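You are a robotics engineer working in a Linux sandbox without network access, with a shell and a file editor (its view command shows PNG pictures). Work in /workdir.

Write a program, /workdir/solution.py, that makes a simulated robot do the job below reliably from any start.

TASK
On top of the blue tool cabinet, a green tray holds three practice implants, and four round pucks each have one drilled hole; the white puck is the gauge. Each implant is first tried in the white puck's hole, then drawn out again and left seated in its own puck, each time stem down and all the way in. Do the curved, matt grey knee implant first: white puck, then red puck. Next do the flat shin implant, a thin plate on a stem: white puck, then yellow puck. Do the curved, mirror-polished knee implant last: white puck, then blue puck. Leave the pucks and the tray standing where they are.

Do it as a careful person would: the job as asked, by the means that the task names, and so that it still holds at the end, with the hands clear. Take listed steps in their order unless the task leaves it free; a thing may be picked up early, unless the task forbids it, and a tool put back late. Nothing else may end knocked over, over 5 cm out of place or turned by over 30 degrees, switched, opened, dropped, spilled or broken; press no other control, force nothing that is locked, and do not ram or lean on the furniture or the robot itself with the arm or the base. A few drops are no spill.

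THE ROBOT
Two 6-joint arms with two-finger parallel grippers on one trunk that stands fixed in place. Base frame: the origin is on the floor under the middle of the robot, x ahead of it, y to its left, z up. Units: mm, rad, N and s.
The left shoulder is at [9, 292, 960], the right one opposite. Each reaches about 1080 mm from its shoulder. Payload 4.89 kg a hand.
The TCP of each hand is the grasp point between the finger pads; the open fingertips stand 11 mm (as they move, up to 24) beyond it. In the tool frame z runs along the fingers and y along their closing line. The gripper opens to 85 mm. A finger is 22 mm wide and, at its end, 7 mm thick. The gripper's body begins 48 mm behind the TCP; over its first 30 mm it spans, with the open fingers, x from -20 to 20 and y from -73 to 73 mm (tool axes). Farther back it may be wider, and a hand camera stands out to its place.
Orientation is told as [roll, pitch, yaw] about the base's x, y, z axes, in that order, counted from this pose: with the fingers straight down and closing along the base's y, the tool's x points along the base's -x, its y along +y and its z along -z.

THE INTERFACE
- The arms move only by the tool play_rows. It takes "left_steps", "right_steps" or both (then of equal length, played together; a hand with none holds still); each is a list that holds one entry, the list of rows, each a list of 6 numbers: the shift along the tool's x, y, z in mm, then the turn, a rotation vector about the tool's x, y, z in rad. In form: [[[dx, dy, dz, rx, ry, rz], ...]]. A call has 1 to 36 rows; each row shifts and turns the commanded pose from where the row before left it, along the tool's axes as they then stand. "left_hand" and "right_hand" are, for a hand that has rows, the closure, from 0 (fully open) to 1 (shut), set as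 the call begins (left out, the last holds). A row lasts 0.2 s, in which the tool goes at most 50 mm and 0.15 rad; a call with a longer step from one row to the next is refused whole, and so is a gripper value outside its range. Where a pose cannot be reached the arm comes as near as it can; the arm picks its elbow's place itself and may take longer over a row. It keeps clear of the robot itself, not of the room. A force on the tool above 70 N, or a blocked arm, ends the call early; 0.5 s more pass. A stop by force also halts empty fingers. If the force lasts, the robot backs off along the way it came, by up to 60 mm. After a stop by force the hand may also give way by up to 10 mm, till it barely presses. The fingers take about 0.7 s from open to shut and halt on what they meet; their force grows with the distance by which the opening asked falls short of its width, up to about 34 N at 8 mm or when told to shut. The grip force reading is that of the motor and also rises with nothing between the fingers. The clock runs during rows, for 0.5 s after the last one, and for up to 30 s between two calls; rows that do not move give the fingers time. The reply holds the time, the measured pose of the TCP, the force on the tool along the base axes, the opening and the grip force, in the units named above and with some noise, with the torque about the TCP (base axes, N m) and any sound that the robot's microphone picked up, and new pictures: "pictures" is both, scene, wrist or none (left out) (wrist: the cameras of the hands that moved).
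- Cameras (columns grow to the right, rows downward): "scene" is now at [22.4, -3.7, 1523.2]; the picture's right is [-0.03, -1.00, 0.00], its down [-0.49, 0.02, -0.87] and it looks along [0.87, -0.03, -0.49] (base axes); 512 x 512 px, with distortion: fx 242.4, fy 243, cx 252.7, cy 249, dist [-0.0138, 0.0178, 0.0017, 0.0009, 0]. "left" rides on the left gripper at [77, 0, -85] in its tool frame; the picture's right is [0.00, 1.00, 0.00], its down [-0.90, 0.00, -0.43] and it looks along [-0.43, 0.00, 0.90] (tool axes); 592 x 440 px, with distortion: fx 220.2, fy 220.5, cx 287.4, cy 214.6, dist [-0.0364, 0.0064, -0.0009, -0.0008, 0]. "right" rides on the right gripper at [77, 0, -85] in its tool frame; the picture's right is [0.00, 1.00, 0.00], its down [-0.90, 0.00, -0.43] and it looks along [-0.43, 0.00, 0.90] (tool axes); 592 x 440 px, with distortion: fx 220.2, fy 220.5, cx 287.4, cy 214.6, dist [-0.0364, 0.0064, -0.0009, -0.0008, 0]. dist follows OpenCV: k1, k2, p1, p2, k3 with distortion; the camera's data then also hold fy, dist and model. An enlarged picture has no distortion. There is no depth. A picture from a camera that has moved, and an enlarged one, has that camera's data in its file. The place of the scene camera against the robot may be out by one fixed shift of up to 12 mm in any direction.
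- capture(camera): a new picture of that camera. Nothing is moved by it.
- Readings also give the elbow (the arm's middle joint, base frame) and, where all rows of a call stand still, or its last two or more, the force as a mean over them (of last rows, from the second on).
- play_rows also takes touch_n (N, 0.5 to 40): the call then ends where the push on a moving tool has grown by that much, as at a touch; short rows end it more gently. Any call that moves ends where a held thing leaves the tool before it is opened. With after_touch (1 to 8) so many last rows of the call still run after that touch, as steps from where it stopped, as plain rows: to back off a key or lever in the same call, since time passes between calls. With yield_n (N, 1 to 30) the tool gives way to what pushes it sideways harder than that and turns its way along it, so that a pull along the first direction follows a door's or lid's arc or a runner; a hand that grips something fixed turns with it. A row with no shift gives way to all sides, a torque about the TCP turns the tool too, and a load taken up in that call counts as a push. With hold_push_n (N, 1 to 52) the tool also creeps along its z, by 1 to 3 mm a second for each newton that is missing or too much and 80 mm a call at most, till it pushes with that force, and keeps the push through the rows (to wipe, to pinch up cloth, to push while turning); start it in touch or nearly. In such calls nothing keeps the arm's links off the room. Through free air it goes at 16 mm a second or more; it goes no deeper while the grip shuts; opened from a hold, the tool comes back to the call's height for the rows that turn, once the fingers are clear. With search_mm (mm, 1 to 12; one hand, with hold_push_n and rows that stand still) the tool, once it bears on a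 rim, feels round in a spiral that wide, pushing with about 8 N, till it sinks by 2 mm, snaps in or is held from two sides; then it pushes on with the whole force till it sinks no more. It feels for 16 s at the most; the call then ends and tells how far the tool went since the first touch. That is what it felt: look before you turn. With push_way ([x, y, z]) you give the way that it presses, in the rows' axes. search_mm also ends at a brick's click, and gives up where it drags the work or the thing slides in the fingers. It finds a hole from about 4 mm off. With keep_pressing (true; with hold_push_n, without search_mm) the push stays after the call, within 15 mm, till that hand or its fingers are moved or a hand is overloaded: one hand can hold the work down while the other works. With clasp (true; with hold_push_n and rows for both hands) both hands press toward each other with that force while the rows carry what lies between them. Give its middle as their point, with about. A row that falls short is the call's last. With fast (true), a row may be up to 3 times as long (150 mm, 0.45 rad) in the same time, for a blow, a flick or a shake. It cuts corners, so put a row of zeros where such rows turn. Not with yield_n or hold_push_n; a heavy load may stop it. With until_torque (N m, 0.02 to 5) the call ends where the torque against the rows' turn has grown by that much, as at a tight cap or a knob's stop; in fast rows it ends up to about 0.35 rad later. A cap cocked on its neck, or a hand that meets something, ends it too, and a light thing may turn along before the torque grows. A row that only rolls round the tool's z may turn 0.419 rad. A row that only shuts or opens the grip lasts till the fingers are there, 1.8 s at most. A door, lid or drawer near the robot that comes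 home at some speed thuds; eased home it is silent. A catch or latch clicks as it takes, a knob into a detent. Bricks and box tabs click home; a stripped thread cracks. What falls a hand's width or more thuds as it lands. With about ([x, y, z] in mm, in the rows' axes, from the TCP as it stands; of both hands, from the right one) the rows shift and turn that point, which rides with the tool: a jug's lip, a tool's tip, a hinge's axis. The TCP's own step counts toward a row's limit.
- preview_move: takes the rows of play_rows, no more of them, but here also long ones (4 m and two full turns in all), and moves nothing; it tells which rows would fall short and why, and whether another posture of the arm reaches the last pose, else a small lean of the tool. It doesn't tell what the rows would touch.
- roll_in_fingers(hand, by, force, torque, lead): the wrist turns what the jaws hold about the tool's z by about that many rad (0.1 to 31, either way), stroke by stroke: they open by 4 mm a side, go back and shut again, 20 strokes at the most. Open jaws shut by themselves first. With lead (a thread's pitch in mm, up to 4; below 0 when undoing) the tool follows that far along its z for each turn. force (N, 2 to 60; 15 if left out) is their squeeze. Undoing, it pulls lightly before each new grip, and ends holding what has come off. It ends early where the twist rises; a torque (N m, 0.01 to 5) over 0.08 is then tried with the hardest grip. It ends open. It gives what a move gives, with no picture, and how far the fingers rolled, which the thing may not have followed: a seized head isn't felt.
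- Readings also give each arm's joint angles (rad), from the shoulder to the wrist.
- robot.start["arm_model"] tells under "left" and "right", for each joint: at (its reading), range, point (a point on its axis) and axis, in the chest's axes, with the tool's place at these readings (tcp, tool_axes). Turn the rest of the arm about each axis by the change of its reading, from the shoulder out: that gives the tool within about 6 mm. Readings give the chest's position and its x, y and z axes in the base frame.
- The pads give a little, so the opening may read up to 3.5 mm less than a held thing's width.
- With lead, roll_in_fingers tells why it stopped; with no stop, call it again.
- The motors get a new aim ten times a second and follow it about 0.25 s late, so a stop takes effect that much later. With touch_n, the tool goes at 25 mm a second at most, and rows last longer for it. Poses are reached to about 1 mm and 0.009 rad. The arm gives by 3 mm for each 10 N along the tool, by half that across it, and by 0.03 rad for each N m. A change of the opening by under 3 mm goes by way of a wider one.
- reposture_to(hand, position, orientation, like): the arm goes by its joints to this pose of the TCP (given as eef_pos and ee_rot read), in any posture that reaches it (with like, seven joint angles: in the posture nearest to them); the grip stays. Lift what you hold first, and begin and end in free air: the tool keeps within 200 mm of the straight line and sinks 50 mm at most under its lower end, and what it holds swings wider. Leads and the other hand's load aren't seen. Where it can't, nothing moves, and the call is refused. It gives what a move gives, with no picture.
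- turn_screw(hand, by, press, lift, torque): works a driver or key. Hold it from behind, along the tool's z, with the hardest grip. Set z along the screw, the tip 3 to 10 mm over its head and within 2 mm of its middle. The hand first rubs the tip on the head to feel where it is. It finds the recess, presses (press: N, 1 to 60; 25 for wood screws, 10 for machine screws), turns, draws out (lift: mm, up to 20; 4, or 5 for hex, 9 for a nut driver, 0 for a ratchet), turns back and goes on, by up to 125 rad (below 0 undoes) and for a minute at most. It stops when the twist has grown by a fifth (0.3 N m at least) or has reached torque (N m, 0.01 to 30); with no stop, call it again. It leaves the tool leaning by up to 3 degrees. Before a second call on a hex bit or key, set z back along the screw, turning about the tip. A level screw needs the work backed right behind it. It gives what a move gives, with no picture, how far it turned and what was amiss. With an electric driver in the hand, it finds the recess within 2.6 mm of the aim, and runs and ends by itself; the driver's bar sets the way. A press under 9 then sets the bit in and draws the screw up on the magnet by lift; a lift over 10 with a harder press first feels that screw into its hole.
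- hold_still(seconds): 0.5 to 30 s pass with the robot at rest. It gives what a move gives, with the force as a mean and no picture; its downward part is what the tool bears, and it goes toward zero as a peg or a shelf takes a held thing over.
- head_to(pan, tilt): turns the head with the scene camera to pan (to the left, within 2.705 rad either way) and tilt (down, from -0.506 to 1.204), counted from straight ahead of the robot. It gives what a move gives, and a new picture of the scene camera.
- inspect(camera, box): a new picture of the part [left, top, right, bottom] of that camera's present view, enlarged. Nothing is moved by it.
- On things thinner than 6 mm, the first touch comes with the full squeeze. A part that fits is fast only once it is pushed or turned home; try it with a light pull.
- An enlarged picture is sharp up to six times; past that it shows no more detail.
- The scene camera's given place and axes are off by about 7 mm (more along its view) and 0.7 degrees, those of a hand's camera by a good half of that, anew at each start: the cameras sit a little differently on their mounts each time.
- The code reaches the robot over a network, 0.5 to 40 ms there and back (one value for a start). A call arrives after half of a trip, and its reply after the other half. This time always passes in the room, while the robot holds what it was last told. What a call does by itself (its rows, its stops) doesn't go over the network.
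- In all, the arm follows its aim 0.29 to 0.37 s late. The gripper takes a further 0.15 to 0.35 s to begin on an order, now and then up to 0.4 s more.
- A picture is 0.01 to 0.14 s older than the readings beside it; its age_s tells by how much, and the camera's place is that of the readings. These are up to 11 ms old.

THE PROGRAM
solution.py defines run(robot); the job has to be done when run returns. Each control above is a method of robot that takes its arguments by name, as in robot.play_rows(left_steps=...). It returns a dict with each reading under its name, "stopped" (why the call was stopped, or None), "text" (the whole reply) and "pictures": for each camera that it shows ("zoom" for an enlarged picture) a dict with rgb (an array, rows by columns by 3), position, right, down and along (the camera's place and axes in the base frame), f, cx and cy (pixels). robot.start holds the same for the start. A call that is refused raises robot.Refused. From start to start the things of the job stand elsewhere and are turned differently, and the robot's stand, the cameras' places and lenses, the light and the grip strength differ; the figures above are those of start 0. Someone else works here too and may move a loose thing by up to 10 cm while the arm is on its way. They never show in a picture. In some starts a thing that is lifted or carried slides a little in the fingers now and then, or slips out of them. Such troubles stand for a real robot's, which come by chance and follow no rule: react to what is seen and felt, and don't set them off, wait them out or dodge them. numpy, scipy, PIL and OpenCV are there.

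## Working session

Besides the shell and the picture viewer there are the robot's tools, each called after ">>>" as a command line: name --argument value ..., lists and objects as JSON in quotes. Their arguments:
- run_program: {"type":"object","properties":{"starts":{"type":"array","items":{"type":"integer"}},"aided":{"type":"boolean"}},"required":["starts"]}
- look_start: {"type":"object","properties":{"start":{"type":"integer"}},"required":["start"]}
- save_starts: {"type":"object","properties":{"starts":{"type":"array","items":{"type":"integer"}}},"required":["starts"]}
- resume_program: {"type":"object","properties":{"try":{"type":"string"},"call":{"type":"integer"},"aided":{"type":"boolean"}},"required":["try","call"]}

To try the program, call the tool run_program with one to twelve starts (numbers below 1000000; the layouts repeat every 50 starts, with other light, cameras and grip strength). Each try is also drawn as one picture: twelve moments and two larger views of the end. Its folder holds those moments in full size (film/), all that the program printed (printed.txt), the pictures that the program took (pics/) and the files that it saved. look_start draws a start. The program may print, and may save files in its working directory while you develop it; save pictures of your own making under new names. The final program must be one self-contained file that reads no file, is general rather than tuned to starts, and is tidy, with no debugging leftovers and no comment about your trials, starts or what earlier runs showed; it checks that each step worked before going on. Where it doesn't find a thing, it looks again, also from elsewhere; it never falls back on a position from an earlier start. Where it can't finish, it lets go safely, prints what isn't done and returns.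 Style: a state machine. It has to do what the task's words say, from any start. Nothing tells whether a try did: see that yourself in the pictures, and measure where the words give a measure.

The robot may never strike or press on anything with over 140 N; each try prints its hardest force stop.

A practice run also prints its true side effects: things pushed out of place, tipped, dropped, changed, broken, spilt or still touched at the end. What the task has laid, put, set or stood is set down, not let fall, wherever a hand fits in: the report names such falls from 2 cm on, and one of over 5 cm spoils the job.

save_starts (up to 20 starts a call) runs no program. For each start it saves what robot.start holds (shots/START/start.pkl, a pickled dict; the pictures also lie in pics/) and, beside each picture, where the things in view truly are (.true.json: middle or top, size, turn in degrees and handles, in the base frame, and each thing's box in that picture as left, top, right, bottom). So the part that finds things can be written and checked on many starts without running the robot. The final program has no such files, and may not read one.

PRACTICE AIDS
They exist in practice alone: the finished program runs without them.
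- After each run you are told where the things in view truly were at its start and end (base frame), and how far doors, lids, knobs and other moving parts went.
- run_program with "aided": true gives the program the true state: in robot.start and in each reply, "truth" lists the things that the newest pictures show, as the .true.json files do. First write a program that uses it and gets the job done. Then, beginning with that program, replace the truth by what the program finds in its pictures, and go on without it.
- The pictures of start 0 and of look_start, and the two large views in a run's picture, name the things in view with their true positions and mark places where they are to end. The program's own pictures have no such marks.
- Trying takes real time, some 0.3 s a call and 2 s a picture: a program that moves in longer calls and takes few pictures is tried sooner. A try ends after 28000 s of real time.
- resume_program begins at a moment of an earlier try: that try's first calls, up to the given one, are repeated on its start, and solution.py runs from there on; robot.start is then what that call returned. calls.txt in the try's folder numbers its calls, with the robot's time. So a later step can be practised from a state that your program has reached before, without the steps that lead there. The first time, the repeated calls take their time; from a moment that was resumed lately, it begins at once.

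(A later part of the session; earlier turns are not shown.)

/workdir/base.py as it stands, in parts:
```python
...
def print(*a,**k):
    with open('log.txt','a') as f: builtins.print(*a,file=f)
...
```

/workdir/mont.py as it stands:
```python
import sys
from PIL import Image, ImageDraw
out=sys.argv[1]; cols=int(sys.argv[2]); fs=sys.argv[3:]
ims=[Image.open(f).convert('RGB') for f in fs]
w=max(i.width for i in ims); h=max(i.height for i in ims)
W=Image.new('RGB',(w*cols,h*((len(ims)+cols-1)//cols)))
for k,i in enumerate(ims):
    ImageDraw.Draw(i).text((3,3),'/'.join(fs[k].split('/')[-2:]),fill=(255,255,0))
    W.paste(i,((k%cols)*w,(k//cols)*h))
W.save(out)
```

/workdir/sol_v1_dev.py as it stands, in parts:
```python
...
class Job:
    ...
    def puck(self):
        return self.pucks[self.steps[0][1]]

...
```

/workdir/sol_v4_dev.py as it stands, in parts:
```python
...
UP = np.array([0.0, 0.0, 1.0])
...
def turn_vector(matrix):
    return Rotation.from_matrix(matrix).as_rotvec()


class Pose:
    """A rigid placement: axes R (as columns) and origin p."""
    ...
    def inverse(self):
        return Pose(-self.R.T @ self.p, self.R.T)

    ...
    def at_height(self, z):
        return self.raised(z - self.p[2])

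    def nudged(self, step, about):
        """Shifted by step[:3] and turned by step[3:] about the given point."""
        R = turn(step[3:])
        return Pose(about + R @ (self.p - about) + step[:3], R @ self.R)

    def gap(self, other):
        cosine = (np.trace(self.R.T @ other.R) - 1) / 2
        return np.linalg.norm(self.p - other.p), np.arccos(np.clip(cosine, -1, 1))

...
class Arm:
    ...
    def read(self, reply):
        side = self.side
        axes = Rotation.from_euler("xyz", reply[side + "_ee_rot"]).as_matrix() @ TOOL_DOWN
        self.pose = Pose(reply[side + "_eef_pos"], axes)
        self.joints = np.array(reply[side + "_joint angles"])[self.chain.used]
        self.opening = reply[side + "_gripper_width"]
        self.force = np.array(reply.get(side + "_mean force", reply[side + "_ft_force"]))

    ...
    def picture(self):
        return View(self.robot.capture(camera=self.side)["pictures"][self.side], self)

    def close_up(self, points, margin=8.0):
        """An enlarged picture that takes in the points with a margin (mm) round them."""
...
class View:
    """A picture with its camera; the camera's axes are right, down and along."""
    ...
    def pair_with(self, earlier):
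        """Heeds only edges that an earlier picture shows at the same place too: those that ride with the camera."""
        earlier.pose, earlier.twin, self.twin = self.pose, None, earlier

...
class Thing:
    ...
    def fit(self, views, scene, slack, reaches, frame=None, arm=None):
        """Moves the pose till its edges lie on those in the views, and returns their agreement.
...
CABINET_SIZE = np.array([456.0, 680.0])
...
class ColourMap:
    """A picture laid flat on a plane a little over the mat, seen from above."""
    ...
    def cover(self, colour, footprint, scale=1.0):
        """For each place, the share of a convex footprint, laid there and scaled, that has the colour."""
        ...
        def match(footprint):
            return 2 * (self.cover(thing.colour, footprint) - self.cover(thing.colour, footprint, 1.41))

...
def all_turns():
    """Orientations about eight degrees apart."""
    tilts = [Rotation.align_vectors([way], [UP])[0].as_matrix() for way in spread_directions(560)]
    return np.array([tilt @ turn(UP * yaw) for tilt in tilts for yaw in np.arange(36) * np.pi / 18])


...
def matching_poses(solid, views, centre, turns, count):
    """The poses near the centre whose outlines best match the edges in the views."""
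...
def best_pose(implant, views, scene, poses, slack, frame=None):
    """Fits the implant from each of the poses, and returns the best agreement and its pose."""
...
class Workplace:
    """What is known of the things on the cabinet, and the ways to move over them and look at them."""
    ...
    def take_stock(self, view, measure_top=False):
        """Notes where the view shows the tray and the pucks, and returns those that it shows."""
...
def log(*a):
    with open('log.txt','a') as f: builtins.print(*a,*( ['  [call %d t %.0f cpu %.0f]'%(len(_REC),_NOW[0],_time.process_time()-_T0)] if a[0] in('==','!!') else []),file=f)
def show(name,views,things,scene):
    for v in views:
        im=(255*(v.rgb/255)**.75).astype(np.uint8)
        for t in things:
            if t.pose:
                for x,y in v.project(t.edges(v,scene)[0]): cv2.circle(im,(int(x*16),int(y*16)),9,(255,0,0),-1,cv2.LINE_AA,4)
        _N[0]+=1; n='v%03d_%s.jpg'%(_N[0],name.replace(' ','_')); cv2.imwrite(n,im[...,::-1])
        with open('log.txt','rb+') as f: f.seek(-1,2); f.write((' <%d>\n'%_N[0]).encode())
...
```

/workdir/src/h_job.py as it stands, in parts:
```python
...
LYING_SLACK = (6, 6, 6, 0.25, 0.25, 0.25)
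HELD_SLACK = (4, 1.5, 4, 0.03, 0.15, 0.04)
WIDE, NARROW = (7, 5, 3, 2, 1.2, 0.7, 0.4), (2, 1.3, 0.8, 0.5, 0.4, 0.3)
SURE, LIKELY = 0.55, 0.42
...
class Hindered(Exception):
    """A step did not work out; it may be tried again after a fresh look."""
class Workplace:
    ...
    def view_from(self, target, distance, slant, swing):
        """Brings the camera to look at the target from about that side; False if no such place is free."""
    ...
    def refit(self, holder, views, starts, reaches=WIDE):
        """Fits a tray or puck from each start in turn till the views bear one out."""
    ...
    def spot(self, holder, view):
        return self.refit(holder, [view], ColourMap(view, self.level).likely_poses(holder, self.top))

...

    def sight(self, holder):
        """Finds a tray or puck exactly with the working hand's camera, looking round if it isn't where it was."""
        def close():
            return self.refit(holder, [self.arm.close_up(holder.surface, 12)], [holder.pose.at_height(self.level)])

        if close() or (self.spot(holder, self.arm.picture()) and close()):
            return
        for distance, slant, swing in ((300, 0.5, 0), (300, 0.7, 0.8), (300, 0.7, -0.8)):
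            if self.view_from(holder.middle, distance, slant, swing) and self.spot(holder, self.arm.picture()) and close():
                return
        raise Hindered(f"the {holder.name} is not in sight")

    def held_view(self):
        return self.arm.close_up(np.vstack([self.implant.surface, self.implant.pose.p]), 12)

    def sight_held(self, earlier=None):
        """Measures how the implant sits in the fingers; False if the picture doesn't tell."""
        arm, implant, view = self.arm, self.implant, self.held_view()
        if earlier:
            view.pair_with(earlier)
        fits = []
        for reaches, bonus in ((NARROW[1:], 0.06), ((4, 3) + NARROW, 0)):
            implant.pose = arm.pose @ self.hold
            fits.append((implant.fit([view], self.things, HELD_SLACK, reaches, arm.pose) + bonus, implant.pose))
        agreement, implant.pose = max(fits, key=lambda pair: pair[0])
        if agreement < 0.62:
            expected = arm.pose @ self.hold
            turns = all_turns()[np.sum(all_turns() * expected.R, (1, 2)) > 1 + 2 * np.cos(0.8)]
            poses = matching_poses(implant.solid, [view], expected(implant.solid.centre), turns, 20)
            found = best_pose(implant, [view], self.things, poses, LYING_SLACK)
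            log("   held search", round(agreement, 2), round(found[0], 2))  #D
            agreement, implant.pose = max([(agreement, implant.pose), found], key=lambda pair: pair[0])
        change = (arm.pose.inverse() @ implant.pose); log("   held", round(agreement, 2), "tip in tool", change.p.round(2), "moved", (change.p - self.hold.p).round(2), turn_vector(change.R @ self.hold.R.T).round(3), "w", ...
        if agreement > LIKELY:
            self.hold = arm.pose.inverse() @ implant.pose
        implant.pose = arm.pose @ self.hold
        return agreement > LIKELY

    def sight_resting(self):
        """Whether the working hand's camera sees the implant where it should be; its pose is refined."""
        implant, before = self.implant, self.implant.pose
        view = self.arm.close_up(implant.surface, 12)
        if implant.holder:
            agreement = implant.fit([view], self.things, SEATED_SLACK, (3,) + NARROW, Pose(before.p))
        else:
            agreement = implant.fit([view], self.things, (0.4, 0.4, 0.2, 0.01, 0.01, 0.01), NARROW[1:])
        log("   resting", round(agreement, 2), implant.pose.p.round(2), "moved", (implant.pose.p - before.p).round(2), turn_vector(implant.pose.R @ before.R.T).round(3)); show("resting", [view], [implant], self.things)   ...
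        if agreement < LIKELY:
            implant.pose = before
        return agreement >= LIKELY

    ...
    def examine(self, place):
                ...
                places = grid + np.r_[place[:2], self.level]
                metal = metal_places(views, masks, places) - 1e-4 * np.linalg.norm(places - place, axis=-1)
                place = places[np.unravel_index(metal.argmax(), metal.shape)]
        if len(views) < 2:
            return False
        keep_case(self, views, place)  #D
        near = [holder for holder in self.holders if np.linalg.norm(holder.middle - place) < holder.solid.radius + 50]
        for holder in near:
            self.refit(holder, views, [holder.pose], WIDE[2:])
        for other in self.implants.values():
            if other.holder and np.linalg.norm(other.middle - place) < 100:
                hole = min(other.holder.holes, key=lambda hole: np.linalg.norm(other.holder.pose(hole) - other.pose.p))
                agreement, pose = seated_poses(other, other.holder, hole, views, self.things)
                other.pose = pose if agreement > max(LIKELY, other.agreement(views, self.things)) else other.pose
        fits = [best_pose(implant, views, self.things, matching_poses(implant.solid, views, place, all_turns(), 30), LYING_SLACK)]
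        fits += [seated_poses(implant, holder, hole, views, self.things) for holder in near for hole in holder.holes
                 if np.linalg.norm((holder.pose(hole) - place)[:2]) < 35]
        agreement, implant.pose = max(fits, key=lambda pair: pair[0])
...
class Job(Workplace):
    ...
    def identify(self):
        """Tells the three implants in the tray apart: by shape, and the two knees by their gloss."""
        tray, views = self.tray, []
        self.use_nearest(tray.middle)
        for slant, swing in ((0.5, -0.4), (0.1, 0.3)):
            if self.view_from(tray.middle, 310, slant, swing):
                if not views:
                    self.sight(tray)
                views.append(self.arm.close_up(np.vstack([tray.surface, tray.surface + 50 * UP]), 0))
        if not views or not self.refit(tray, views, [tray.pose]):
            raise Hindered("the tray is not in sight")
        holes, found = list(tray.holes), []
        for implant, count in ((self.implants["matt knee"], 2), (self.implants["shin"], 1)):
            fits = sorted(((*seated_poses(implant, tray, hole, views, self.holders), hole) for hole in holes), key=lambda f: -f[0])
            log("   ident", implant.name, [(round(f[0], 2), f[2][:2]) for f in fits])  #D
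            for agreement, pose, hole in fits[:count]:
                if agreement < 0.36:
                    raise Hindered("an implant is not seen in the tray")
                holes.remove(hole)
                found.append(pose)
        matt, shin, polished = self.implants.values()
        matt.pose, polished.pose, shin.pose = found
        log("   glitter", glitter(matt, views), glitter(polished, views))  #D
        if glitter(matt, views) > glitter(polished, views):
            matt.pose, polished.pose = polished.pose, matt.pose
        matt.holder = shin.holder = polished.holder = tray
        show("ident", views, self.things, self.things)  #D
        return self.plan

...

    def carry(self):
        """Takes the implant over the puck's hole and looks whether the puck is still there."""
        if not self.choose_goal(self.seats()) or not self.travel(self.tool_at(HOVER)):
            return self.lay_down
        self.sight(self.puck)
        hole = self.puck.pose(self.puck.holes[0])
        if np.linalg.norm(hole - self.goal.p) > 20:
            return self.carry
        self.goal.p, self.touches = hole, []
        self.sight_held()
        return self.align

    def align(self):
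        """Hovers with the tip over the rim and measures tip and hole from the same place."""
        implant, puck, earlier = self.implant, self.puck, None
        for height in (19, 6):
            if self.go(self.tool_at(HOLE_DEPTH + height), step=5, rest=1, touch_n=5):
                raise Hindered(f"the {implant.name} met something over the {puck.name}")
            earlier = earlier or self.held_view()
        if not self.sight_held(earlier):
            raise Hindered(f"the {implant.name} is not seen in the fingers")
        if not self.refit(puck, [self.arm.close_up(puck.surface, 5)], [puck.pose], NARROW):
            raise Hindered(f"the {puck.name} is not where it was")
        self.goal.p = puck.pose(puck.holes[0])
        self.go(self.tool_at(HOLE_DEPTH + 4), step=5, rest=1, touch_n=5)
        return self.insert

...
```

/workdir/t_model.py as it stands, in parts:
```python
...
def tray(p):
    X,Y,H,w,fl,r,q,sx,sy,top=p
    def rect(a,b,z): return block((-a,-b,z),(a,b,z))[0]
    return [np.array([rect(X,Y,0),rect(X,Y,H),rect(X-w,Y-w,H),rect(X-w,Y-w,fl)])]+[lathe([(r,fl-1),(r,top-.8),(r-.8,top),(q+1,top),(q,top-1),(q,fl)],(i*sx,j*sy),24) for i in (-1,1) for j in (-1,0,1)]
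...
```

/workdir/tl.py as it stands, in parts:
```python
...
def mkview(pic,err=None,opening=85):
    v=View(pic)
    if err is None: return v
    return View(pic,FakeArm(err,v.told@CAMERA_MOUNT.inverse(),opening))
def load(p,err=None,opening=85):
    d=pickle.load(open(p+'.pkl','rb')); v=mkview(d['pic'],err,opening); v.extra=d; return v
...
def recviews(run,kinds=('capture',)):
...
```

View /tmp/m.jpg

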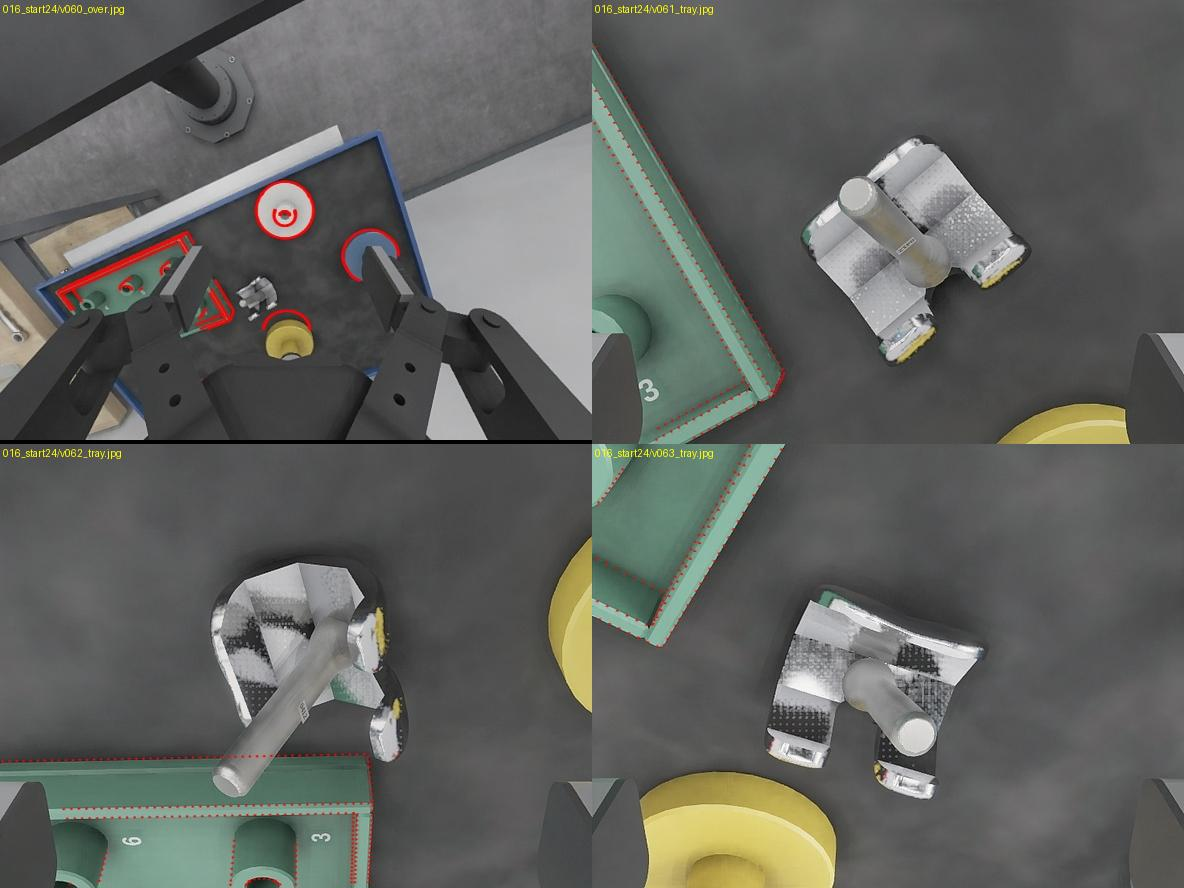

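```bash
cd /workdir; python - <<'E'
p='src/h_job.py'; s=open(p).read()
a=s.index('    def sight(self, holder):'); b=s.index('    def held_view(self):')
s=s[:a]+'''    def sight(self, holder):
        """Finds a tray or puck exactly, looking round if it isn't where it was; False if it isn't seen."""
        def close():
            return self.refit(holder, [self.arm.close_up(holder.surface, 12)], [holder.pose.at_height(self.level)])

        def wide():
            return self.spot(holder, self.arm.picture()) and close()

        return close() or wide() or any(self.view_from(holder.middle, 300, slant, swing) and wide()
                                        for slant, swing in ((0.5, 0), (0.7, 0.8), (0.7, -0.8)))

'''+s[b:]
s=s.replace('''            self.refit(holder, views, [holder.pose], WIDE[2:])
''','''            if not self.refit(holder, views, [holder.pose], WIDE[2:]):
                self.sight(holder)
''')
s=s.replace('''        self.sight(self.puck)
''','''        if not self.sight(self.puck):
            raise Hindered(f"the {self.puck.name} is not in sight")
''')
s=s.replace('''            if self.view_from(tray.middle, 310, slant, swing):
                if not views:
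                    self.sight(tray)
                views.append(''','''            if self.view_from(tray.middle, 310, slant, swing + 0.6 * np.sin(self.setbacks)) and (views or self.sight(tray)):
                views.append(''')
s=s.replace('''            for agreement, pose, hole in fits[:count]:
                if agreement < 0.36:
                    raise Hindered("an implant is not seen in the tray")
                holes.remove(hole)
''','''            if fits[count - 1][0] < 1.25 * fits[count][0]:
                raise Hindered("an implant is not seen in the tray")
            for _, pose, hole in fits[:count]:
                holes.remove(hole)
''')
open(p,'w').write(s)
E
cat tl.py; cat t_col.py; grep -B6 -A8 "held 0.47" runs/016*/log.txt | cut -c1-200
```

```text
import glob,pickle,time,json,sys
for f in sorted(glob.glob('/workdir/src/*.py')): exec(compile(open(f).read(),f,'exec'))
class FakeArm:
    def __init__(s,err=None,pose=None,opening=85): s.mount_error=err or Pose(); s.pose=pose; s.opening=opening
def mkview(pic,err=None,opening=85):
    v=View(pic)
    if err is None: return v
    return View(pic,FakeArm(err,v.told@CAMERA_MOUNT.inverse(),opening))
def load(p,err=None,opening=85):
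    d=pickle.load(open(p+'.pkl','rb')); v=mkview(d['pic'],err,opening); v.extra=d; return v
def loadpic(p,err=None,opening=85):
    d=json.load(open(p+'.json')); d['rgb']=cv2.imread(p+'.png')[...,::-1].copy(); return mkview(d,err,opening)
def draw(v,things,scale=1,scene=None,gamma=1):
    im=cv2.resize((255*(v.rgb/255)**gamma).astype(np.uint8),None,fx=scale,fy=scale,interpolation=cv2.INTER_CUBIC)
    for t in things:
        X,k,l=t.edges(v,things if scene is None else scene)
        for (x,y) in (v.project(X)+.5)*scale-.5:
            cv2.circle(im,(int(x*16),int(y*16)),12,(255,0,0),-1,cv2.LINE_AA,4)
    return im
def sheet(ims,cols,name='/workdir/pics/a.png',scale=1):
    h=max(i.shape[0] for i in ims); w=max(i.shape[1] for i in ims); W=np.zeros((h*((len(ims)+cols-1)//cols),w*cols,3),np.uint8)
    for k,i in enumerate(ims): W[k//cols*h:k//cols*h+i.shape[0],k%cols*w:k%cols*w+i.shape[1]]=i
    if scale!=1: W=cv2.resize(W,None,fx=scale,fy=scale,interpolation=cv2.INTER_AREA)
    cv2.imwrite(name,W[...,::-1])
np.set_printoptions(precision=2,suppress=True,linewidth=160)
import re
def recviews(run,kinds=('capture',)):
    st,rec=pickle.load(open(run+'/rec.pkl','rb')); errs={}
    for l in open(run+'/log.txt'):
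        m=re.match(r'\s+calib (\w+) \[(.*?)\] \[(.*?)\] \[(.*?)\]',l)
        if m: errs[m[1]]=Pose([float(v) for v in m[3].split()],turn(np.radians([float(v) for v in m[4].split()])))
    out=[]; w={}
    for i,(n,k,r) in enumerate(rec):
        if isinstance(r,str): continue
        for s in errs:
            if s+'_gripper_width' in r: w[s]=r[s+'_gripper_width']
        if n in kinds:
            for p in r['pictures'].values():
                p=dict(p,rgb=cv2.imdecode(p['rgb'],1)); s=k.get('camera')
                v=mkview(p,errs.get(s),w.get(s,85)); v.call=i; v.side=s; out.append(v)
    return out
def ortho(v,z,lo,hi,cell):
    x,y=np.meshgrid(np.arange(hi[0],lo[0],-cell),np.arange(hi[1],lo[1],-cell),indexing='ij')
    P=np.stack([x,y,np.full(x.shape,z)],-1); return v.sample(v.rgb,v.project(P))*v.shows(P)[...,None].astype(np.uint8)
from tl import *
ims=[]; stats={}
for s in range(30):
    st=pickle.load(open(f'shots/{s}/start.pkl','rb')); v=View(st['pictures']['scene'])
    T={t['name']:t for t in json.load(open(f'shots/{s}/pics/000_scene.true.json'))['things']}
    X,Y=np.meshgrid(np.arange(1100,350,-2.5),np.arange(550,-550,-2.5),indexing='ij')
    G=np.stack([X,Y,X*0+975],-1); o=v.sample(v.rgb,v.project(G)); 
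    if s%2==0 and s<24: ims.append(o)
    for n in ('white','red','yellow','blue'):
        if n+' puck socket' in T:
            c=T[n+' puck socket']['top']; m=np.hypot(X-c[0],Y-c[1])<28
            stats.setdefault(n,[]).append(np.median(o[m],0))
    if 'socket tray' in T:
        c=T['socket tray']['centre']; m=(abs(X-c[0])<70)&(abs(Y-c[1])<110); stats.setdefault('tray',[]).append(np.median(o[m],0))
for n,a in stats.items():
    a=np.array(a); h=cv2.cvtColor(a[None].astype(np.uint8),cv2.COLOR_RGB2HSV)[0]; print(n,len(a),'rgb',np.median(a,0),'hsv',np.percentile(h,[5,25,50,75,95],axis=0).T.astype(int).tolist())
sheet(ims,4)
runs/016_start22/log.txt-== lift [('matt knee', 'red')] right   [call 84 t 142 cpu 34]
runs/016_start22/log.txt-   lifted 60.2 [ 0.1 -0.4 -3.5]
runs/016_start22/log.txt-   held 0.82 tip in tool [29.73 -0.28 63.67] moved [-1.16 -0.23  0.2 ] [ 0.    -0.014  0.001] w 60.2 <40>
runs/016_start22/log.txt-== carry [('matt knee', 'red')] right   [call 86 t 144 cpu 34]
runs/016_start22/log.txt-   refit red puck [ 823.6  -254.48  960.7 ] 0.88 <41>
runs/016_start22/log.txt-   held search 0.47 0.38
runs/016_start22/log.txt:   held 0.47 tip in tool [18.72 -0.78 76.15] moved [-11.01  -0.5   12.49] [ 0.007 -0.157  0.007] w 60.2 <42>
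runs/016_start22/log.txt-== align [('matt knee', 'red')] right   [call 89 t 148 cpu 40]
runs/016_start22/log.txt-   held search 0.59 0.78
runs/016_start22/log.txt-   held 0.78 tip in tool [ 2.58 -0.22 78.09] moved [-16.15   0.55   1.93] [-0.006 -0.335 -0.009] w 60.2 <43>
runs/016_start22/log.txt-   refit red puck [ 823.8  -254.4   960.61] 0.86 <44>
runs/016_start22/log.txt-== insert [('matt knee', 'red')] right   [call 95 t 166 cpu 43]
runs/016_start22/log.txt-   steer [-0.08 -0.02 -0.78]
runs/016_start22/log.txt-   inserted True [0.03 0.76 0.08] [-0.2  0.3 -1.9] [ 0.006 -0.    -0.002] aside [0. 0.] sight [0.4  0.14] probe 0
runs/016_start22/log.txt-   puck round it 0.85
```

>>> save_starts --starts '[50,52,54,55,56,57,58,59,60,61,62,63,64,65,66,67,68,69,70,71]'

```text
shots/50: start.pkl, pics/000_scene.true.json, pics/000_right.true.json, pics/000_left.true.json
shots/52: start.pkl, pics/000_scene.true.json, pics/000_right.true.json, pics/000_left.true.json
shots/54: start.pkl, pics/000_scene.true.json, pics/000_right.true.json, pics/000_left.true.json
shots/55: start.pkl, pics/000_scene.true.json, pics/000_right.true.json, pics/000_left.true.json
shots/56: start.pkl, pics/000_scene.true.json, pics/000_right.true.json, pics/000_left.true.json
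shots/57: start.pkl, pics/000_scene.true.json, pics/000_right.true.json, pics/000_left.true.json
shots/58: start.pkl, pics/000_scene.true.json, pics/000_right.true.json, pics/000_left.true.json
shots/59: start.pkl, pics/000_scene.true.json, pics/000_right.true.json, pics/000_left.true.json
shots/60: start.pkl, pics/000_scene.true.json, pics/000_right.true.json, pics/000_left.true.json
shots/61: start.pkl, pics/000_scene.true.json, pics/000_right.true.json, pics/000_left.true.json
shots/62: start.pkl, pics/000_scene.true.json, pics/000_right.true.json, pics/000_left.true.json
shots/63: start.pkl, pics/000_scene.true.json, pics/000_right.true.json, pics/000_left.true.json
shots/64: start.pkl, pics/000_scene.true.json, pics/000_right.true.json, pics/000_left.true.json
shots/65: start.pkl, pics/000_scene.true.json, pics/000_right.true.json, pics/000_left.true.json
shots/66: start.pkl, pics/000_scene.true.json, pics/000_right.true.json, pics/000_left.true.json
shots/67: start.pkl, pics/000_scene.true.json, pics/000_right.true.json, pics/000_left.true.json
shots/68: start.pkl, pics/000_scene.true.json, pics/000_right.true.json, pics/000_left.true.json
shots/69: start.pkl, pics/000_scene.true.json, pics/000_right.true.json, pics/000_left.true.json
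shots/70: start.pkl, pics/000_scene.true.json, pics/000_right.true.json, pics/000_left.true.json
shots/71: start.pkl, pics/000_scene.true.json, pics/000_right.true.json, pics/000_left.true.json
```

```bash
cd /workdir; python - <<'E'
import glob,re,numpy as np
for f in sorted(glob.glob('/workdir/runs/01[1-6]_*/log.txt')):
    st=None
    for l in open(f):
        m=re.match(r"== (\w+) \[\('(.*?)', '(.*?)'\)\]",l)
        if m: st=m.groups()
        m=re.match(r"\s+held ([\d.]+) tip in tool \[(.*?)\] moved \[(.*?)\] \[(.*?)\] w (\S+) <(\d+)",l)
        if m:
            d=np.array(m[3].split(),float); r=np.array(m[4].split(),float)
            if np.linalg.norm(d)>4.5 or np.linalg.norm(r)>.09 or float(m[1])<.6: print(f[14:25],*st,m[1],d,r,m[5],m[6])
E
cat replay.py
```

```text
011_start4/ align polished knee white 0.69 [-4.59  0.19  2.09] [ 0.002 -0.09   0.009] 60.1 58
012_start4/ align matt knee white 0.81 [3.15 0.33 3.41] [-0.004  0.062 -0.002] 60.0 37
012_start4/ lift matt knee red 0.74 [-1.18  0.24  7.37] [-0.003 -0.076  0.   ] 60.2 42
014_start0/ lift matt knee white 0.52 [-1.46 -5.47  3.47] [ 0.24  -0.005  0.172] 9.1 47
014_start0/ carry matt knee white 0.69 [-0.85 -2.72 -5.12] [ 0.023 -0.019  0.024] 8.0 49
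014_start15 carry polished knee white 0.66 [-5.79 -0.04  5.74] [-0.002 -0.106 -0.001] 59.8 60
014_start15 align polished knee white 0.76 [-0.29  0.12  5.02] [-0.002 -0.038  0.005] 59.8 64
014_start7/ carry polished knee white 0.63 [-4.77  0.03  3.57] [-0.007 -0.113 -0.013] 60.2 70
014_start7/ carry polished knee blue 0.58 [-12.68  -0.36   7.84] [ 0.002 -0.234  0.005] 59.9 77
014_start9/ carry matt knee red 0.78 [ 4.5  -1.65 -0.61] [0.009 0.1   0.001] 56.8 61
015_start17 lift shin white 0.76 [-3.63  0.03  0.42] [ 0.003 -0.096 -0.029] 6.0 108
015_start18 carry matt knee white 0.74 [-7.52 -0.75  6.67] [ 0.006 -0.161 -0.008] 59.9 40
015_start18 align matt knee red 0.74 [-2.03 -0.47  4.28] [ 0.    -0.055  0.001] 59.9 52
015_start18 carry polished knee blue 0.7 [-16.72   1.09  11.28] [-0.006 -0.328  0.001] 60.1 108
015_start19 lift shin yellow 0.54 [17.8   1.13  3.05] [0.036 0.075 0.052] 42.2 82
015_start19 carry shin yellow 0.72 [-5.75 -0.64  5.58] [-0.037  0.057 -0.056] 42.2 84
016_start21 carry polished knee white 0.59 [-2.47 -0.73  1.67] [ 0.005 -0.048  0.006] 59.9 68
016_start22 carry matt knee red 0.47 [-11.01  -0.5   12.49] [ 0.007 -0.157  0.007] 60.2 42
016_start22 align matt knee red 0.78 [-16.15   0.55   1.93] [-0.006 -0.335 -0.009] 60.2 43
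016_start23 carry matt knee white 0.79 [-3.78 -0.25  3.01] [-0.    -0.073 -0.006] 60.1 38
016_start24 lift shin white 0.73 [ 5.52  1.86 12.51] [-0.093  0.015 -0.011] 42.4 44
016_start24 align polished knee white 0.75 [ 4.57  0.16 -2.29] [ 0.011  0.089 -0.006] 56.6 88
016_start26 carry matt knee white 0.81 [-4.02  0.18  4.64] [-0.003 -0.09   0.002] 60.2 37
# python replay.py RUNDIR [extra.py]: replays recorded replies through the present src, in /tmp/replay
import sys,pickle,os,cv2,glob,shutil
def unpack(r):
    r=dict(r); r['pictures']={k:dict(p,rgb=cv2.imdecode(p['rgb'],1)) for k,p in r['pictures'].items()}; return r
class End(BaseException): pass
class Robot:
    class Refused(Exception): pass
    def __init__(s,d): st,s.rec=pickle.load(open(d+'/rec.pkl','rb')); s.start=unpack(st); s.i=0
    def __getattr__(s,n):
        def call(**k):
            if s.i>=len(s.rec) or s.rec[s.i][0]!=n: print('replay ends at',s.i,n); raise End()
            r=s.rec[s.i][2]; s.i+=1
            if isinstance(r,str): raise s.Refused(r)
            return unpack(r)
        return call
if __name__=='__main__':
    d=os.path.abspath(sys.argv[1]); extra=[os.path.abspath(f) for f in sys.argv[2:]]
    shutil.rmtree('/tmp/replay',ignore_errors=True); os.makedirs('/tmp/replay'); os.chdir('/tmp/replay'); os.environ['REPLAY']='1'
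    for f in sorted(glob.glob('/workdir/src/*.py'))+['/workdir/dev.py']+extra: exec(compile(open(f).read(),f,'exec'))
    try: run(Robot(d))
    except End: pass
```

```bash
cd /workdir; cat > t_stock.py <<'E'
from tl import *
for n in ('knee_solid','shin_solid','puck_solid','tray_solid','knee_grips','shin_grips'): globals()[n]=functools.cache(globals()[n])
log=show=lambda *a:None
class R: pass
for s in map(int,sys.argv[1:]):
    r=R(); r.start=st=pickle.load(open(f'shots/{s}/start.pkl','rb')); out=[]
    for cam in ('scene','left','right'):
        job=Workplace(r); v=View(st['pictures'][cam],None if cam=='scene' else job.arms[cam=='right'])
        T={t['name']:t for t in json.load(open(f'shots/{s}/pics/000_{cam}.true.json'))['things']}
        found=job.take_stock(v,True); txt=cam[0]+(':' if job.top is not None else '!')
        for h in job.holders:
            t=T.get('socket tray' if h is job.tray else h.colour+' puck socket'); c=t and (t.get('centre') or t['top'])
            if h in found: txt+=' %s%s'%(h.colour[0],'?' if not c else '%d'%np.linalg.norm(h.pose.p[:2]-c[:2]))
            elif c: txt+=' -'+h.colour[0].upper()
        out.append(txt)
    print(s,' | '.join(out),flush=True)
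E
python t_stock.py 50 52 54 55 56 57 58 59 60 61 > /tmp/a.txt & python t_stock.py 62 63 64 65 66 67 68 69 70 71 > /tmp/b.txt; wait; cat /tmp/a.txt /tmp/b.txt
```

```text
Traceback (most recent call last):
  File "/workdir/t_stock.py", line 10, in <module>
    found=job.take_stock(v,True); txt=cam[0]+(':' if job.top is not None else '!')
  File "/workdir/src/h_job.py", line 147, in take_stock
    if self.refit(holder, [view], itertools.chain(colours.likely_poses(holder, self.top), starts)):
       ~~~~~~~~~~^^^^^^^^^^^^^^^^^^^^^^^^^^^^^^^^^^^^^^^^^^^^^^^^^^^^^^^^^^^^^^^^^^^^^^^^^^^^^^^^^
  File "/workdir/src/h_job.py", line 130, in refit
    log("   refit", holder.name, trial.pose.p.round(2), round(agreement, 2)); show(holder.name, views, [trial], scene)  #D
    ^^^
NameError: name 'log' is not defined
Traceback (most recent call last):
  File "/workdir/t_stock.py", line 10, in <module>
    found=job.take_stock(v,True); txt=cam[0]+(':' if job.top is not None else '!')
  File "/workdir/src/h_job.py", line 147, in take_stock
    if self.refit(holder, [view], itertools.chain(colours.likely_poses(holder, self.top), starts)):
       ~~~~~~~~~~^^^^^^^^^^^^^^^^^^^^^^^^^^^^^^^^^^^^^^^^^^^^^^^^^^^^^^^^^^^^^^^^^^^^^^^^^^^^^^^^^
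  File "/workdir/src/h_job.py", line 130, in refit
    log("   refit", holder.name, trial.pose.p.round(2), round(agreement, 2)); show(holder.name, views, [trial], scene)  #D
    ^^^
NameError: name 'log' is not defined
```

```bash
cd /workdir; sed -i 's/^log=show=lambda \*a:None/import tl; tl.log=tl.show=lambda *a:None/; s/globals()\[n\]=functools.cache(globals()\[n\])/setattr(__import__("tl"),n,functools.cache(globals()[n]))/' t_stock.py
python t_stock.py 50 52 54 55 56 57 58 59 60 61 > /tmp/a.txt & python t_stock.py 62 63 64 65 66 67 68 69 70 71 > /tmp/b.txt; wait; cat /tmp/a.txt /tmp/b.txt
python mont.py /tmp/m.jpg 2 runs/015_start19/v08[24]* runs/016_start24/v044* runs/016_start22/v042*; grep -A12 "held 0.54" runs/015_start19/log.txt | cut -c1-180;  grep -B12 -A8 "moved \[ 5.52" runs/016_start24/log.txt | cut -c1-180
```

```text
50 s: g? w4 r12 y10 b8 | l: g? w3 -R y5 b4 | r: g? w7 r20 -Y -B
52 s: g16 w13 r34 y24 b21 | l: g3 w2 -R y3 b3 | r: g4 w7 r9 -Y b10
54 s: g20 w23 r35 y29 b26 | l: g4 w5 r4 y5 b5 | r: g2 w1 r4 y2 -B
55 s: g9 w17 r22 y23 b27 | l: g0 w2 r6 y6 b6 | r: g4 w5 r6 -Y -B
56 s: g17 w13 r21 y18 b15 | l: g4 w1 -R y6 b4 | r: g2 w6 r2 -Y b9
57 s: g15 w25 r20 y27 b46 | l! -G -W -R -Y -B | r: g1 w6 r7 y8 b12
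58 s: g? w5 r5 y7 b8 | l: g? w7 -R y8 b9 | r: g? w9 r9 y10 -B
59 s: g17 w12 r26 y19 b14 | l: g2 w3 -R y5 b5 | r: g1 w4 r5 y4 b6
60 s: g8 w14 r9 y13 b19 | l: g7 w6 -R y7 b8 | r: g2 w6 r5 y5 b5
61 s: g20 w24 r25 y27 b28 | l! -G -W -R -Y -B | r: g2 w2 r4 -Y b8
62 s: g13 w17 r19 y21 b26 | l: g0 w1 -R y1 b0 | r: g5 w6 r1 y2 b6
63 s: g8 w8 r9 y10 b9 | l: g7 w7 -R y9 b9 | r: g4 w3 r4 y4 b4
64 s: g17 w14 r9 y13 b14 | l: -G w4 -R y10 b8 | r: g4 w3 r4 y4 -B
65 s: g22 w19 r34 y29 b27 | l: g6 w5 -R y6 b7 | r: g5 w6 r7 -Y -B
66 s: g7 w7 r9 y9 b9 | l: g5 w5 -R y3 b4 | r: g2 w13 r7 y10 b17
67 s: g7 w5 r11 y8 b3 | l: g2 w3 -R y2 b3 | r: g4 w5 r7 -Y b5
68 s: g13 w14 r18 y18 b22 | l: g1 w0 -R y3 b2 | r: g0 w24 r3 -Y b11
69 s: g8 w5 r13 y6 b4 | l: g7 w4 -R y6 b3 | r: g5 w8 r5 -Y b9
70 s: g14 w18 r23 y22 b22 | l: g4 w4 -R y4 b5 | r: g3 w4 r1 -Y b5
71 s: g9 w11 r11 y12 b17 | l: g8 w7 -R y12 b9 | r: g5 w8 r6 -Y -B
   held 0.54 tip in tool [45.6   1.81 49.39] moved [17.8   1.13  3.05] [0.036 0.075 0.052] w 42.2 <82>
== carry [('shin', 'yellow')] right   [call 152 t 295 cpu 100]
   refit yellow puck [859.53 -14.47 960.38] 0.84 <83>
   held search 0.54 0.72
   held 0.72 tip in tool [39.84  1.18 54.97] moved [-5.75 -0.64  5.58] [-0.037  0.057 -0.056] w 42.2 <84>
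== align [('shin', 'yellow')] right   [call 155 t 302 cpu 103]
   held 0.77 tip in tool [39.78  1.29 55.25] moved [-0.07  0.12  0.28] [0.001 0.    0.001] w 42.2 <85>
   refit yellow puck [859.57 -14.15 960.51] 0.89 <86>
== insert [('shin', 'yellow')] right   [call 160 t 308 cpu 104]
   steer [-1.39  0.1  -2.47]
   steer [-0.69 -0.1  -0.17]
   steer [ 1.01 -1.    0.33]
   steer [ 0.61  0.1  -0.27]
   resting 0.74 [ 848.75 -124.81  979.72] moved [-0.38  0.2  -0.23] [-0.004  0.01   0.001] <42>
== plan [('matt knee', 'red')] right   [call 83 t 146 cpu 35]
   plan left direct [ 0.4  3.  55.2] [ 0.   -0.43 -0.9 ] 43 67 0 way [ 0.   -0.43 -0.9 ]
== approach [('shin', 'white')] left   [call 84 t 153 cpu 38]
   resting 0.72 [ 633.4  -100.22  968.  ] moved [-1.33 -0.45  0.06] [-0.012  0.004 -0.005] <43>
== grasp [('shin', 'white')] left   [call 87 t 159 cpu 38]
   steer [ 1.31  2.31 -1.85]
   steer [ 0.31  0.11 -1.15]
   gripped False 42.9 [ 0.02 -0.15  1.44]
== lift [('shin', 'white')] left   [call 90 t 167 cpu 38]
   lifted 42.4 [-0.7 -1.  -0.5]
   held search 0.3 0.73
   held 0.73 tip in tool [27.54  1.61 64.75] moved [ 5.52  1.86 12.51] [-0.093  0.015 -0.011] w 42.4 <44>
== carry [('shin', 'white')] left   [call 92 t 168 cpu 43]
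   refit white puck [538.89 206.85 960.06] 0.84 <45>
   held 0.76 tip in tool [28.31  1.2  64.78] moved [ 0.77 -0.41  0.03] [ 0.    -0.002 -0.006] w 42.4 <46>
== align [('shin', 'white')] left   [call 95 t 177 cpu 43]
   held 0.76 tip in tool [28.32  1.39 64.71] moved [ 0.01  0.19 -0.07] [0.    0.    0.005] w 42.4 <47>
   refit white puck [538.85 207.01 959.97] 0.85 <48>
== insert [('shin', 'white')] left   [call 101 t 182 cpu 44]
   steer [-0.87  1.79  0.98]
```

View /tmp/m.jpg

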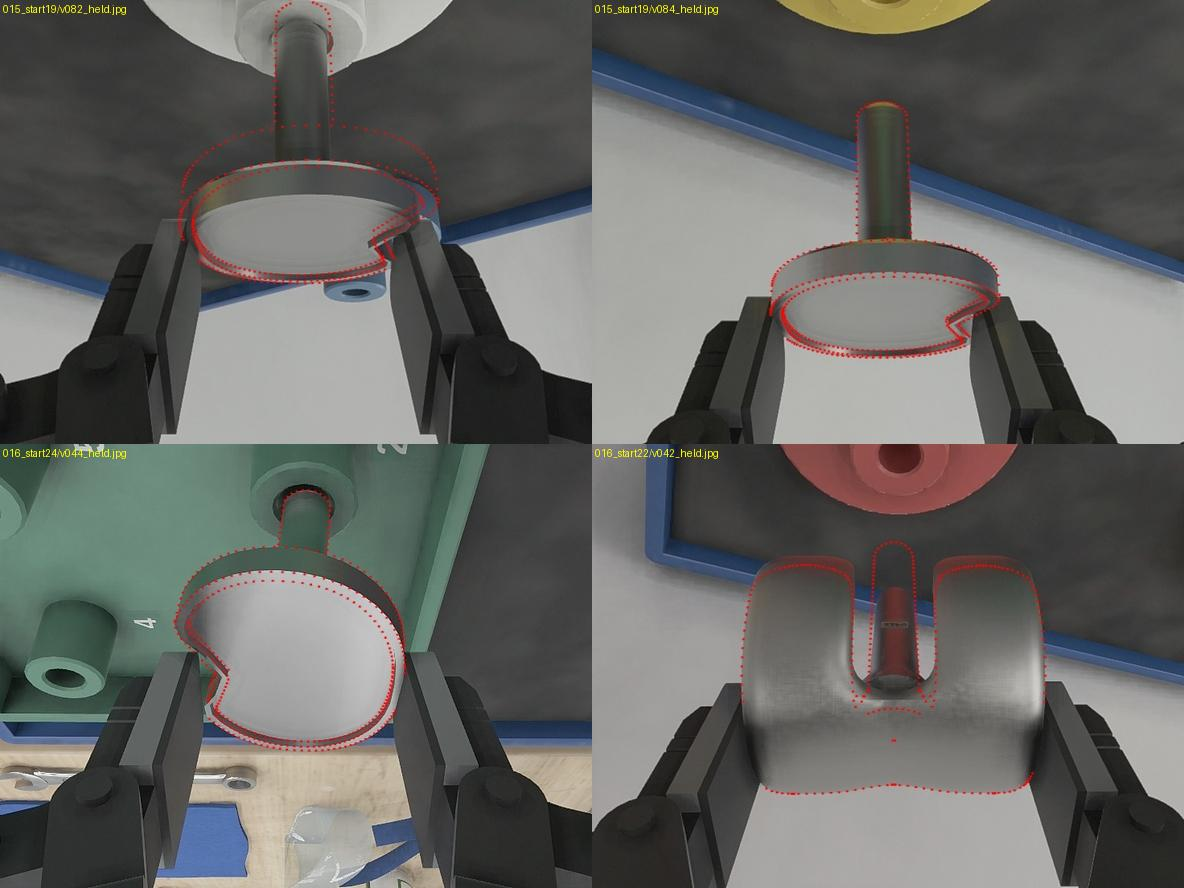

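```bash
cd /workdir; python - <<'E'
p='src/h_job.py'; s=open(p).read()
a=s.index('    def sight_held(self'); b=s.index('    def sight_resting(self):')
s=s[:a]+'''    def sight_held(self, earlier=None):
        """Measures how the implant sits in the fingers; False if the picture doesn't tell."""
        tool, implant, view = self.arm.pose, self.implant, self.held_view()
        expected, fits = tool @ self.hold, []
        if earlier:
            view.pair_with(earlier)
        for reaches, bonus in ((NARROW[1:], 0.06), ((4, 3) + NARROW, 0)):
            implant.pose = expected
            fits.append((implant.fit([view], self.things, HELD_SLACK, reaches, tool) + bonus, implant.pose))
        if max(agreement for agreement, _ in fits) < 0.68:
            slid = [expected.nudged(np.r_[-drop * UP, angle * tool.R[:, 1]], tool.p)
                    for drop in (0, 7, 14) for angle in np.arange(-5, 6) * 0.15]
            turns = all_turns()[np.sum(all_turns() * expected.R, (1, 2)) > 1 + 2 * np.cos(0.8)]
            matches = matching_poses(implant.solid, [view], expected(implant.solid.centre), turns, 20)
            fits += [best_pose(implant, [view], self.things, slid, HELD_SLACK, tool),
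                     best_pose(implant, [view], self.things, matches, LYING_SLACK)]
            log("   held search", [round(f[0], 2) for f in fits])  #D
        agreement, pose = max(fits, key=lambda pair: pair[0])
        implant.pose = pose; change = (tool.inverse() @ pose); log("   held", round(agreement, 2), "tip in tool", change.p.round(2), "moved", (change.p - self.hold.p).round(2), turn_vector(change.R @ self.hold.R.T).round(3), "w", self.arm.opening); show("held", [view], [implant], self.things)  #D
        implant.pose = pose if agreement > LIKELY else expected
        self.hold = tool.inverse() @ implant.pose
        return agreement > LIKELY

'''+s[b:]
s=s.replace('''        self.goal.p, self.touches = hole, []
        self.sight_held()
        return self.align
''','''        self.goal.p, self.touches = hole, []
        self.sight_held()
        self.check_upright()
        return self.align
''')
s=s.replace('''            raise Hindered(f"the {implant.name} is not seen in the fingers")
''','''            raise Hindered(f"the {implant.name} is not seen in the fingers")
        self.check_upright()
''')
s=s.replace('''    def carry(self):
''','''    def check_upright(self):
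        if self.implant.pose.gap(self.goal)[1] > 0.2:
            raise Hindered(f"the {self.implant.name} has slid in the fingers")

    def carry(self):
''')
open(p,'w').write(s)
E
python replay.py runs/016_start22; grep "held" /tmp/replay/log.txt | tail -3 | cut -c1-160; python replay.py runs/016_start24; grep -A1 "held search" /tmp/replay/log.txt | cut -c1-160; python replay.py runs/016_start21; grep -A1 "held search" /tmp/replay/log.txt | cut -c1-160; python mont.py /tmp/m.jpg 2 shots/57/pics/000_left.png shots/61/pics/000_left.png
```

```text
The matt knee is seated in the white puck.
carry: the matt knee has slid in the fingers
carry: the arm fell short
replay ends at 90 play_rows
   held 0.82 tip in tool [29.73 -0.28 63.67] moved [-1.16 -0.23  0.2 ] [ 0.    -0.014  0.001] w 60.2 <40>
   held search [0.23, 0.47, 0.81, 0.38]
   held 0.81 tip in tool [ 2.28 -0.42 78.05] moved [-27.46  -0.14  14.38] [ 0.    -0.493 -0.001] w 60.2 <42>
The matt knee is seated in the white puck.
The matt knee is seated in the red puck.
The shin is seated in the white puck.
The shin is seated in the yellow puck.
carry: the polished knee has left the fingers
replay ends at 158 inspect
   held search [0.3, 0.23, 0.73, 0.73]
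   held 0.73 tip in tool [27.48  1.55 64.84] moved [ 5.46  1.81 12.61] [-0.093  0.014 -0.017] w 42.4 <44>
The matt knee is seated in the white puck.
The matt knee is seated in the red puck.
The shin is seated in the white puck.
The shin is seated in the yellow puck.
The polished knee is seated in the white puck.
The polished knee is seated in the blue puck.
   held search [0.59, 0.52, 0.56, 0.47]
   held 0.59 tip in tool [28.4  -0.88 64.97] moved [-2.47 -0.73  1.67] [ 0.005 -0.048  0.006] w 59.9 <68>
```

View /tmp/m.jpg

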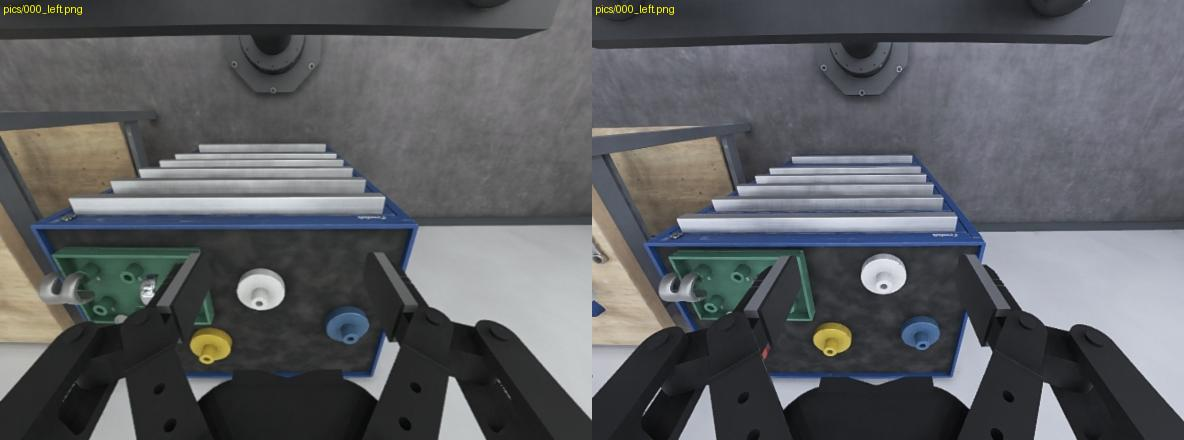

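```bash
cd /workdir; cat > t_cab.py <<'E'
from tl import *
def sc(v):
    m=ColourMap(v,960); corners = np.array(list(itertools.product((-0.5, 0.5), repeat=2))) * CABINET_SIZE
    inner, edge, outer = (m.cover("blue", corners, scale) * scale ** 2 for scale in (0.96, 1, 1.04))
    ring=(edge - inner - 0.5 * (outer - edge)) / 0.08; d=m.cover("dark", corners); s=ring*d; i=np.unravel_index(s.argmax(),s.shape); p=m.places[i]
    s2=s.copy(); s2[np.linalg.norm(m.places-p,axis=-1)<25]=0
    return '%.2f/%.2f(r%.2f d%.2f) %d,%d'%(s.max(),s2.max(),ring[i],d[i],p[0],p[1])
for run in sorted(glob.glob('runs/016_*'))+sorted(glob.glob('runs/015_*')):
    print(run[9:],' | '.join(sc(v) for v in recviews(run,('head_to','capture'))[:4]))
for s in (57,61,62,63):
    st=pickle.load(open(f'shots/{s}/start.pkl','rb')); print(s,[sc(mkview(st['pictures'][c],Pose())) for c in ('left','right')])
E
python t_cab.py
```

```text
start20 0.39/0.29(r0.71 d0.55) 643,6 | 0.13/0.07(r0.41 d0.31) 658,-3 | 0.10/0.06(r0.26 d0.37) 661,-9 | 0.21/0.13(r0.40 d0.53) 658,-6
start21 0.35/0.31(r0.68 d0.52) 706,-6 | 0.17/0.11(r0.41 d0.42) 709,-6 | 0.08/0.05(r0.24 d0.34) 712,-9 | 0.20/0.12(r0.41 d0.48) 706,-6
start22 0.31/0.24(r0.48 d0.64) 718,12 | 0.20/0.11(r0.44 d0.45) 712,-6 | 0.07/0.06(r0.21 d0.35) 712,-12 | 0.19/0.11(r0.35 d0.53) 706,-12
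start23 0.28/0.27(r0.55 d0.51) 700,-15 | 0.20/0.12(r0.40 d0.49) 712,-6 | 0.09/0.06(r0.25 d0.37) 712,-6 | 0.18/0.11(r0.39 d0.47) 709,-6
start24 0.24/0.23(r0.42 d0.57) 757,30 | 0.10/0.06(r0.35 d0.27) 706,45 | 0.07/0.05(r0.23 d0.32) 709,42 | 0.19/0.12(r0.36 d0.52) 706,39
start25 0.28/0.25(r0.48 d0.58) 733,-48 | 0.16/0.09(r0.38 d0.44) 715,-57 | 0.10/0.07(r0.26 d0.39) 712,-60 | 0.19/0.11(r0.35 d0.53) 706,-60
start26 0.39/0.31(r0.68 d0.57) 721,-3 | 0.14/0.09(r0.40 d0.34) 709,-6 | 0.08/0.05(r0.25 d0.33) 709,-9 | 0.17/0.10(r0.34 d0.50) 706,-12
start27 0.29/0.22(r0.55 d0.53) 658,-33 | 0.14/0.08(r0.41 d0.33) 661,-51 | 0.06/0.04(r0.20 d0.28) 664,-57 | 0.18/0.11(r0.35 d0.51) 655,-60
start28 0.28/0.25(r0.53 d0.52) 643,0 | 0.17/0.10(r0.43 d0.39) 661,-9 | 0.07/0.06(r0.23 d0.33) 661,-9 | 0.20/0.12(r0.38 d0.53) 658,-6
start29 0.37/0.23(r0.68 d0.54) 697,-69 | 0.14/0.08(r0.38 d0.37) 712,-54 | 0.10/0.08(r0.30 d0.33) 712,-60 | 0.17/0.11(r0.34 d0.51) 703,-60
start51 0.32/0.29(r0.53 d0.60) 619,-57 | 0.15/0.08(r0.40 d0.37) 661,-54 | 0.08/0.06(r0.22 d0.36) 664,-60 | 0.17/0.11(r0.34 d0.52) 655,-63
start53 0.30/0.27(r0.57 d0.53) 700,-51 | 0.17/0.10(r0.41 d0.42) 712,-54 | 0.08/0.06(r0.21 d0.36) 712,-60 | 0.19/0.12(r0.38 d0.51) 706,-60
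start16 0.41/0.30(r0.74 d0.56) 655,-54 | 0.13/0.08(r0.39 d0.35) 664,-51 | 0.09/0.07(r0.26 d0.34) 664,-57 | 0.19/0.11(r0.39 d0.50) 658,-57
start17 0.34/0.32(r0.69 d0.49) 703,-12 | 0.17/0.10(r0.44 d0.38) 712,-3 | 0.09/0.06(r0.24 d0.37) 712,-9 | 0.20/0.12(r0.37 d0.53) 706,-12
start18 0.39/0.33(r0.73 d0.53) 724,9 | 0.18/0.11(r0.44 d0.41) 709,-6 | 0.11/0.08(r0.29 d0.36) 709,-12 | 0.19/0.12(r0.35 d0.55) 706,-12
start19 0.32/0.24(r0.56 d0.58) 757,18 | 0.15/0.09(r0.36 d0.42) 763,-6 | 0.09/0.07(r0.22 d0.42) 763,-9 | 0.20/0.13(r0.38 d0.53) 757,-9
57 ['0.08/0.06(r0.27 d0.29) 688,-48', '0.11/0.10(r0.32 d0.35) 709,-48']
61 ['0.08/0.06(r0.30 d0.26) 739,-51', '0.15/0.09(r0.42 d0.36) 757,-45']
62 ['0.13/0.09(r0.28 d0.46) 646,-6', '0.11/0.08(r0.32 d0.33) 670,0']
63 ['0.15/0.08(r0.40 d0.37) 700,-9', '0.14/0.08(r0.39 d0.35) 694,0']
```

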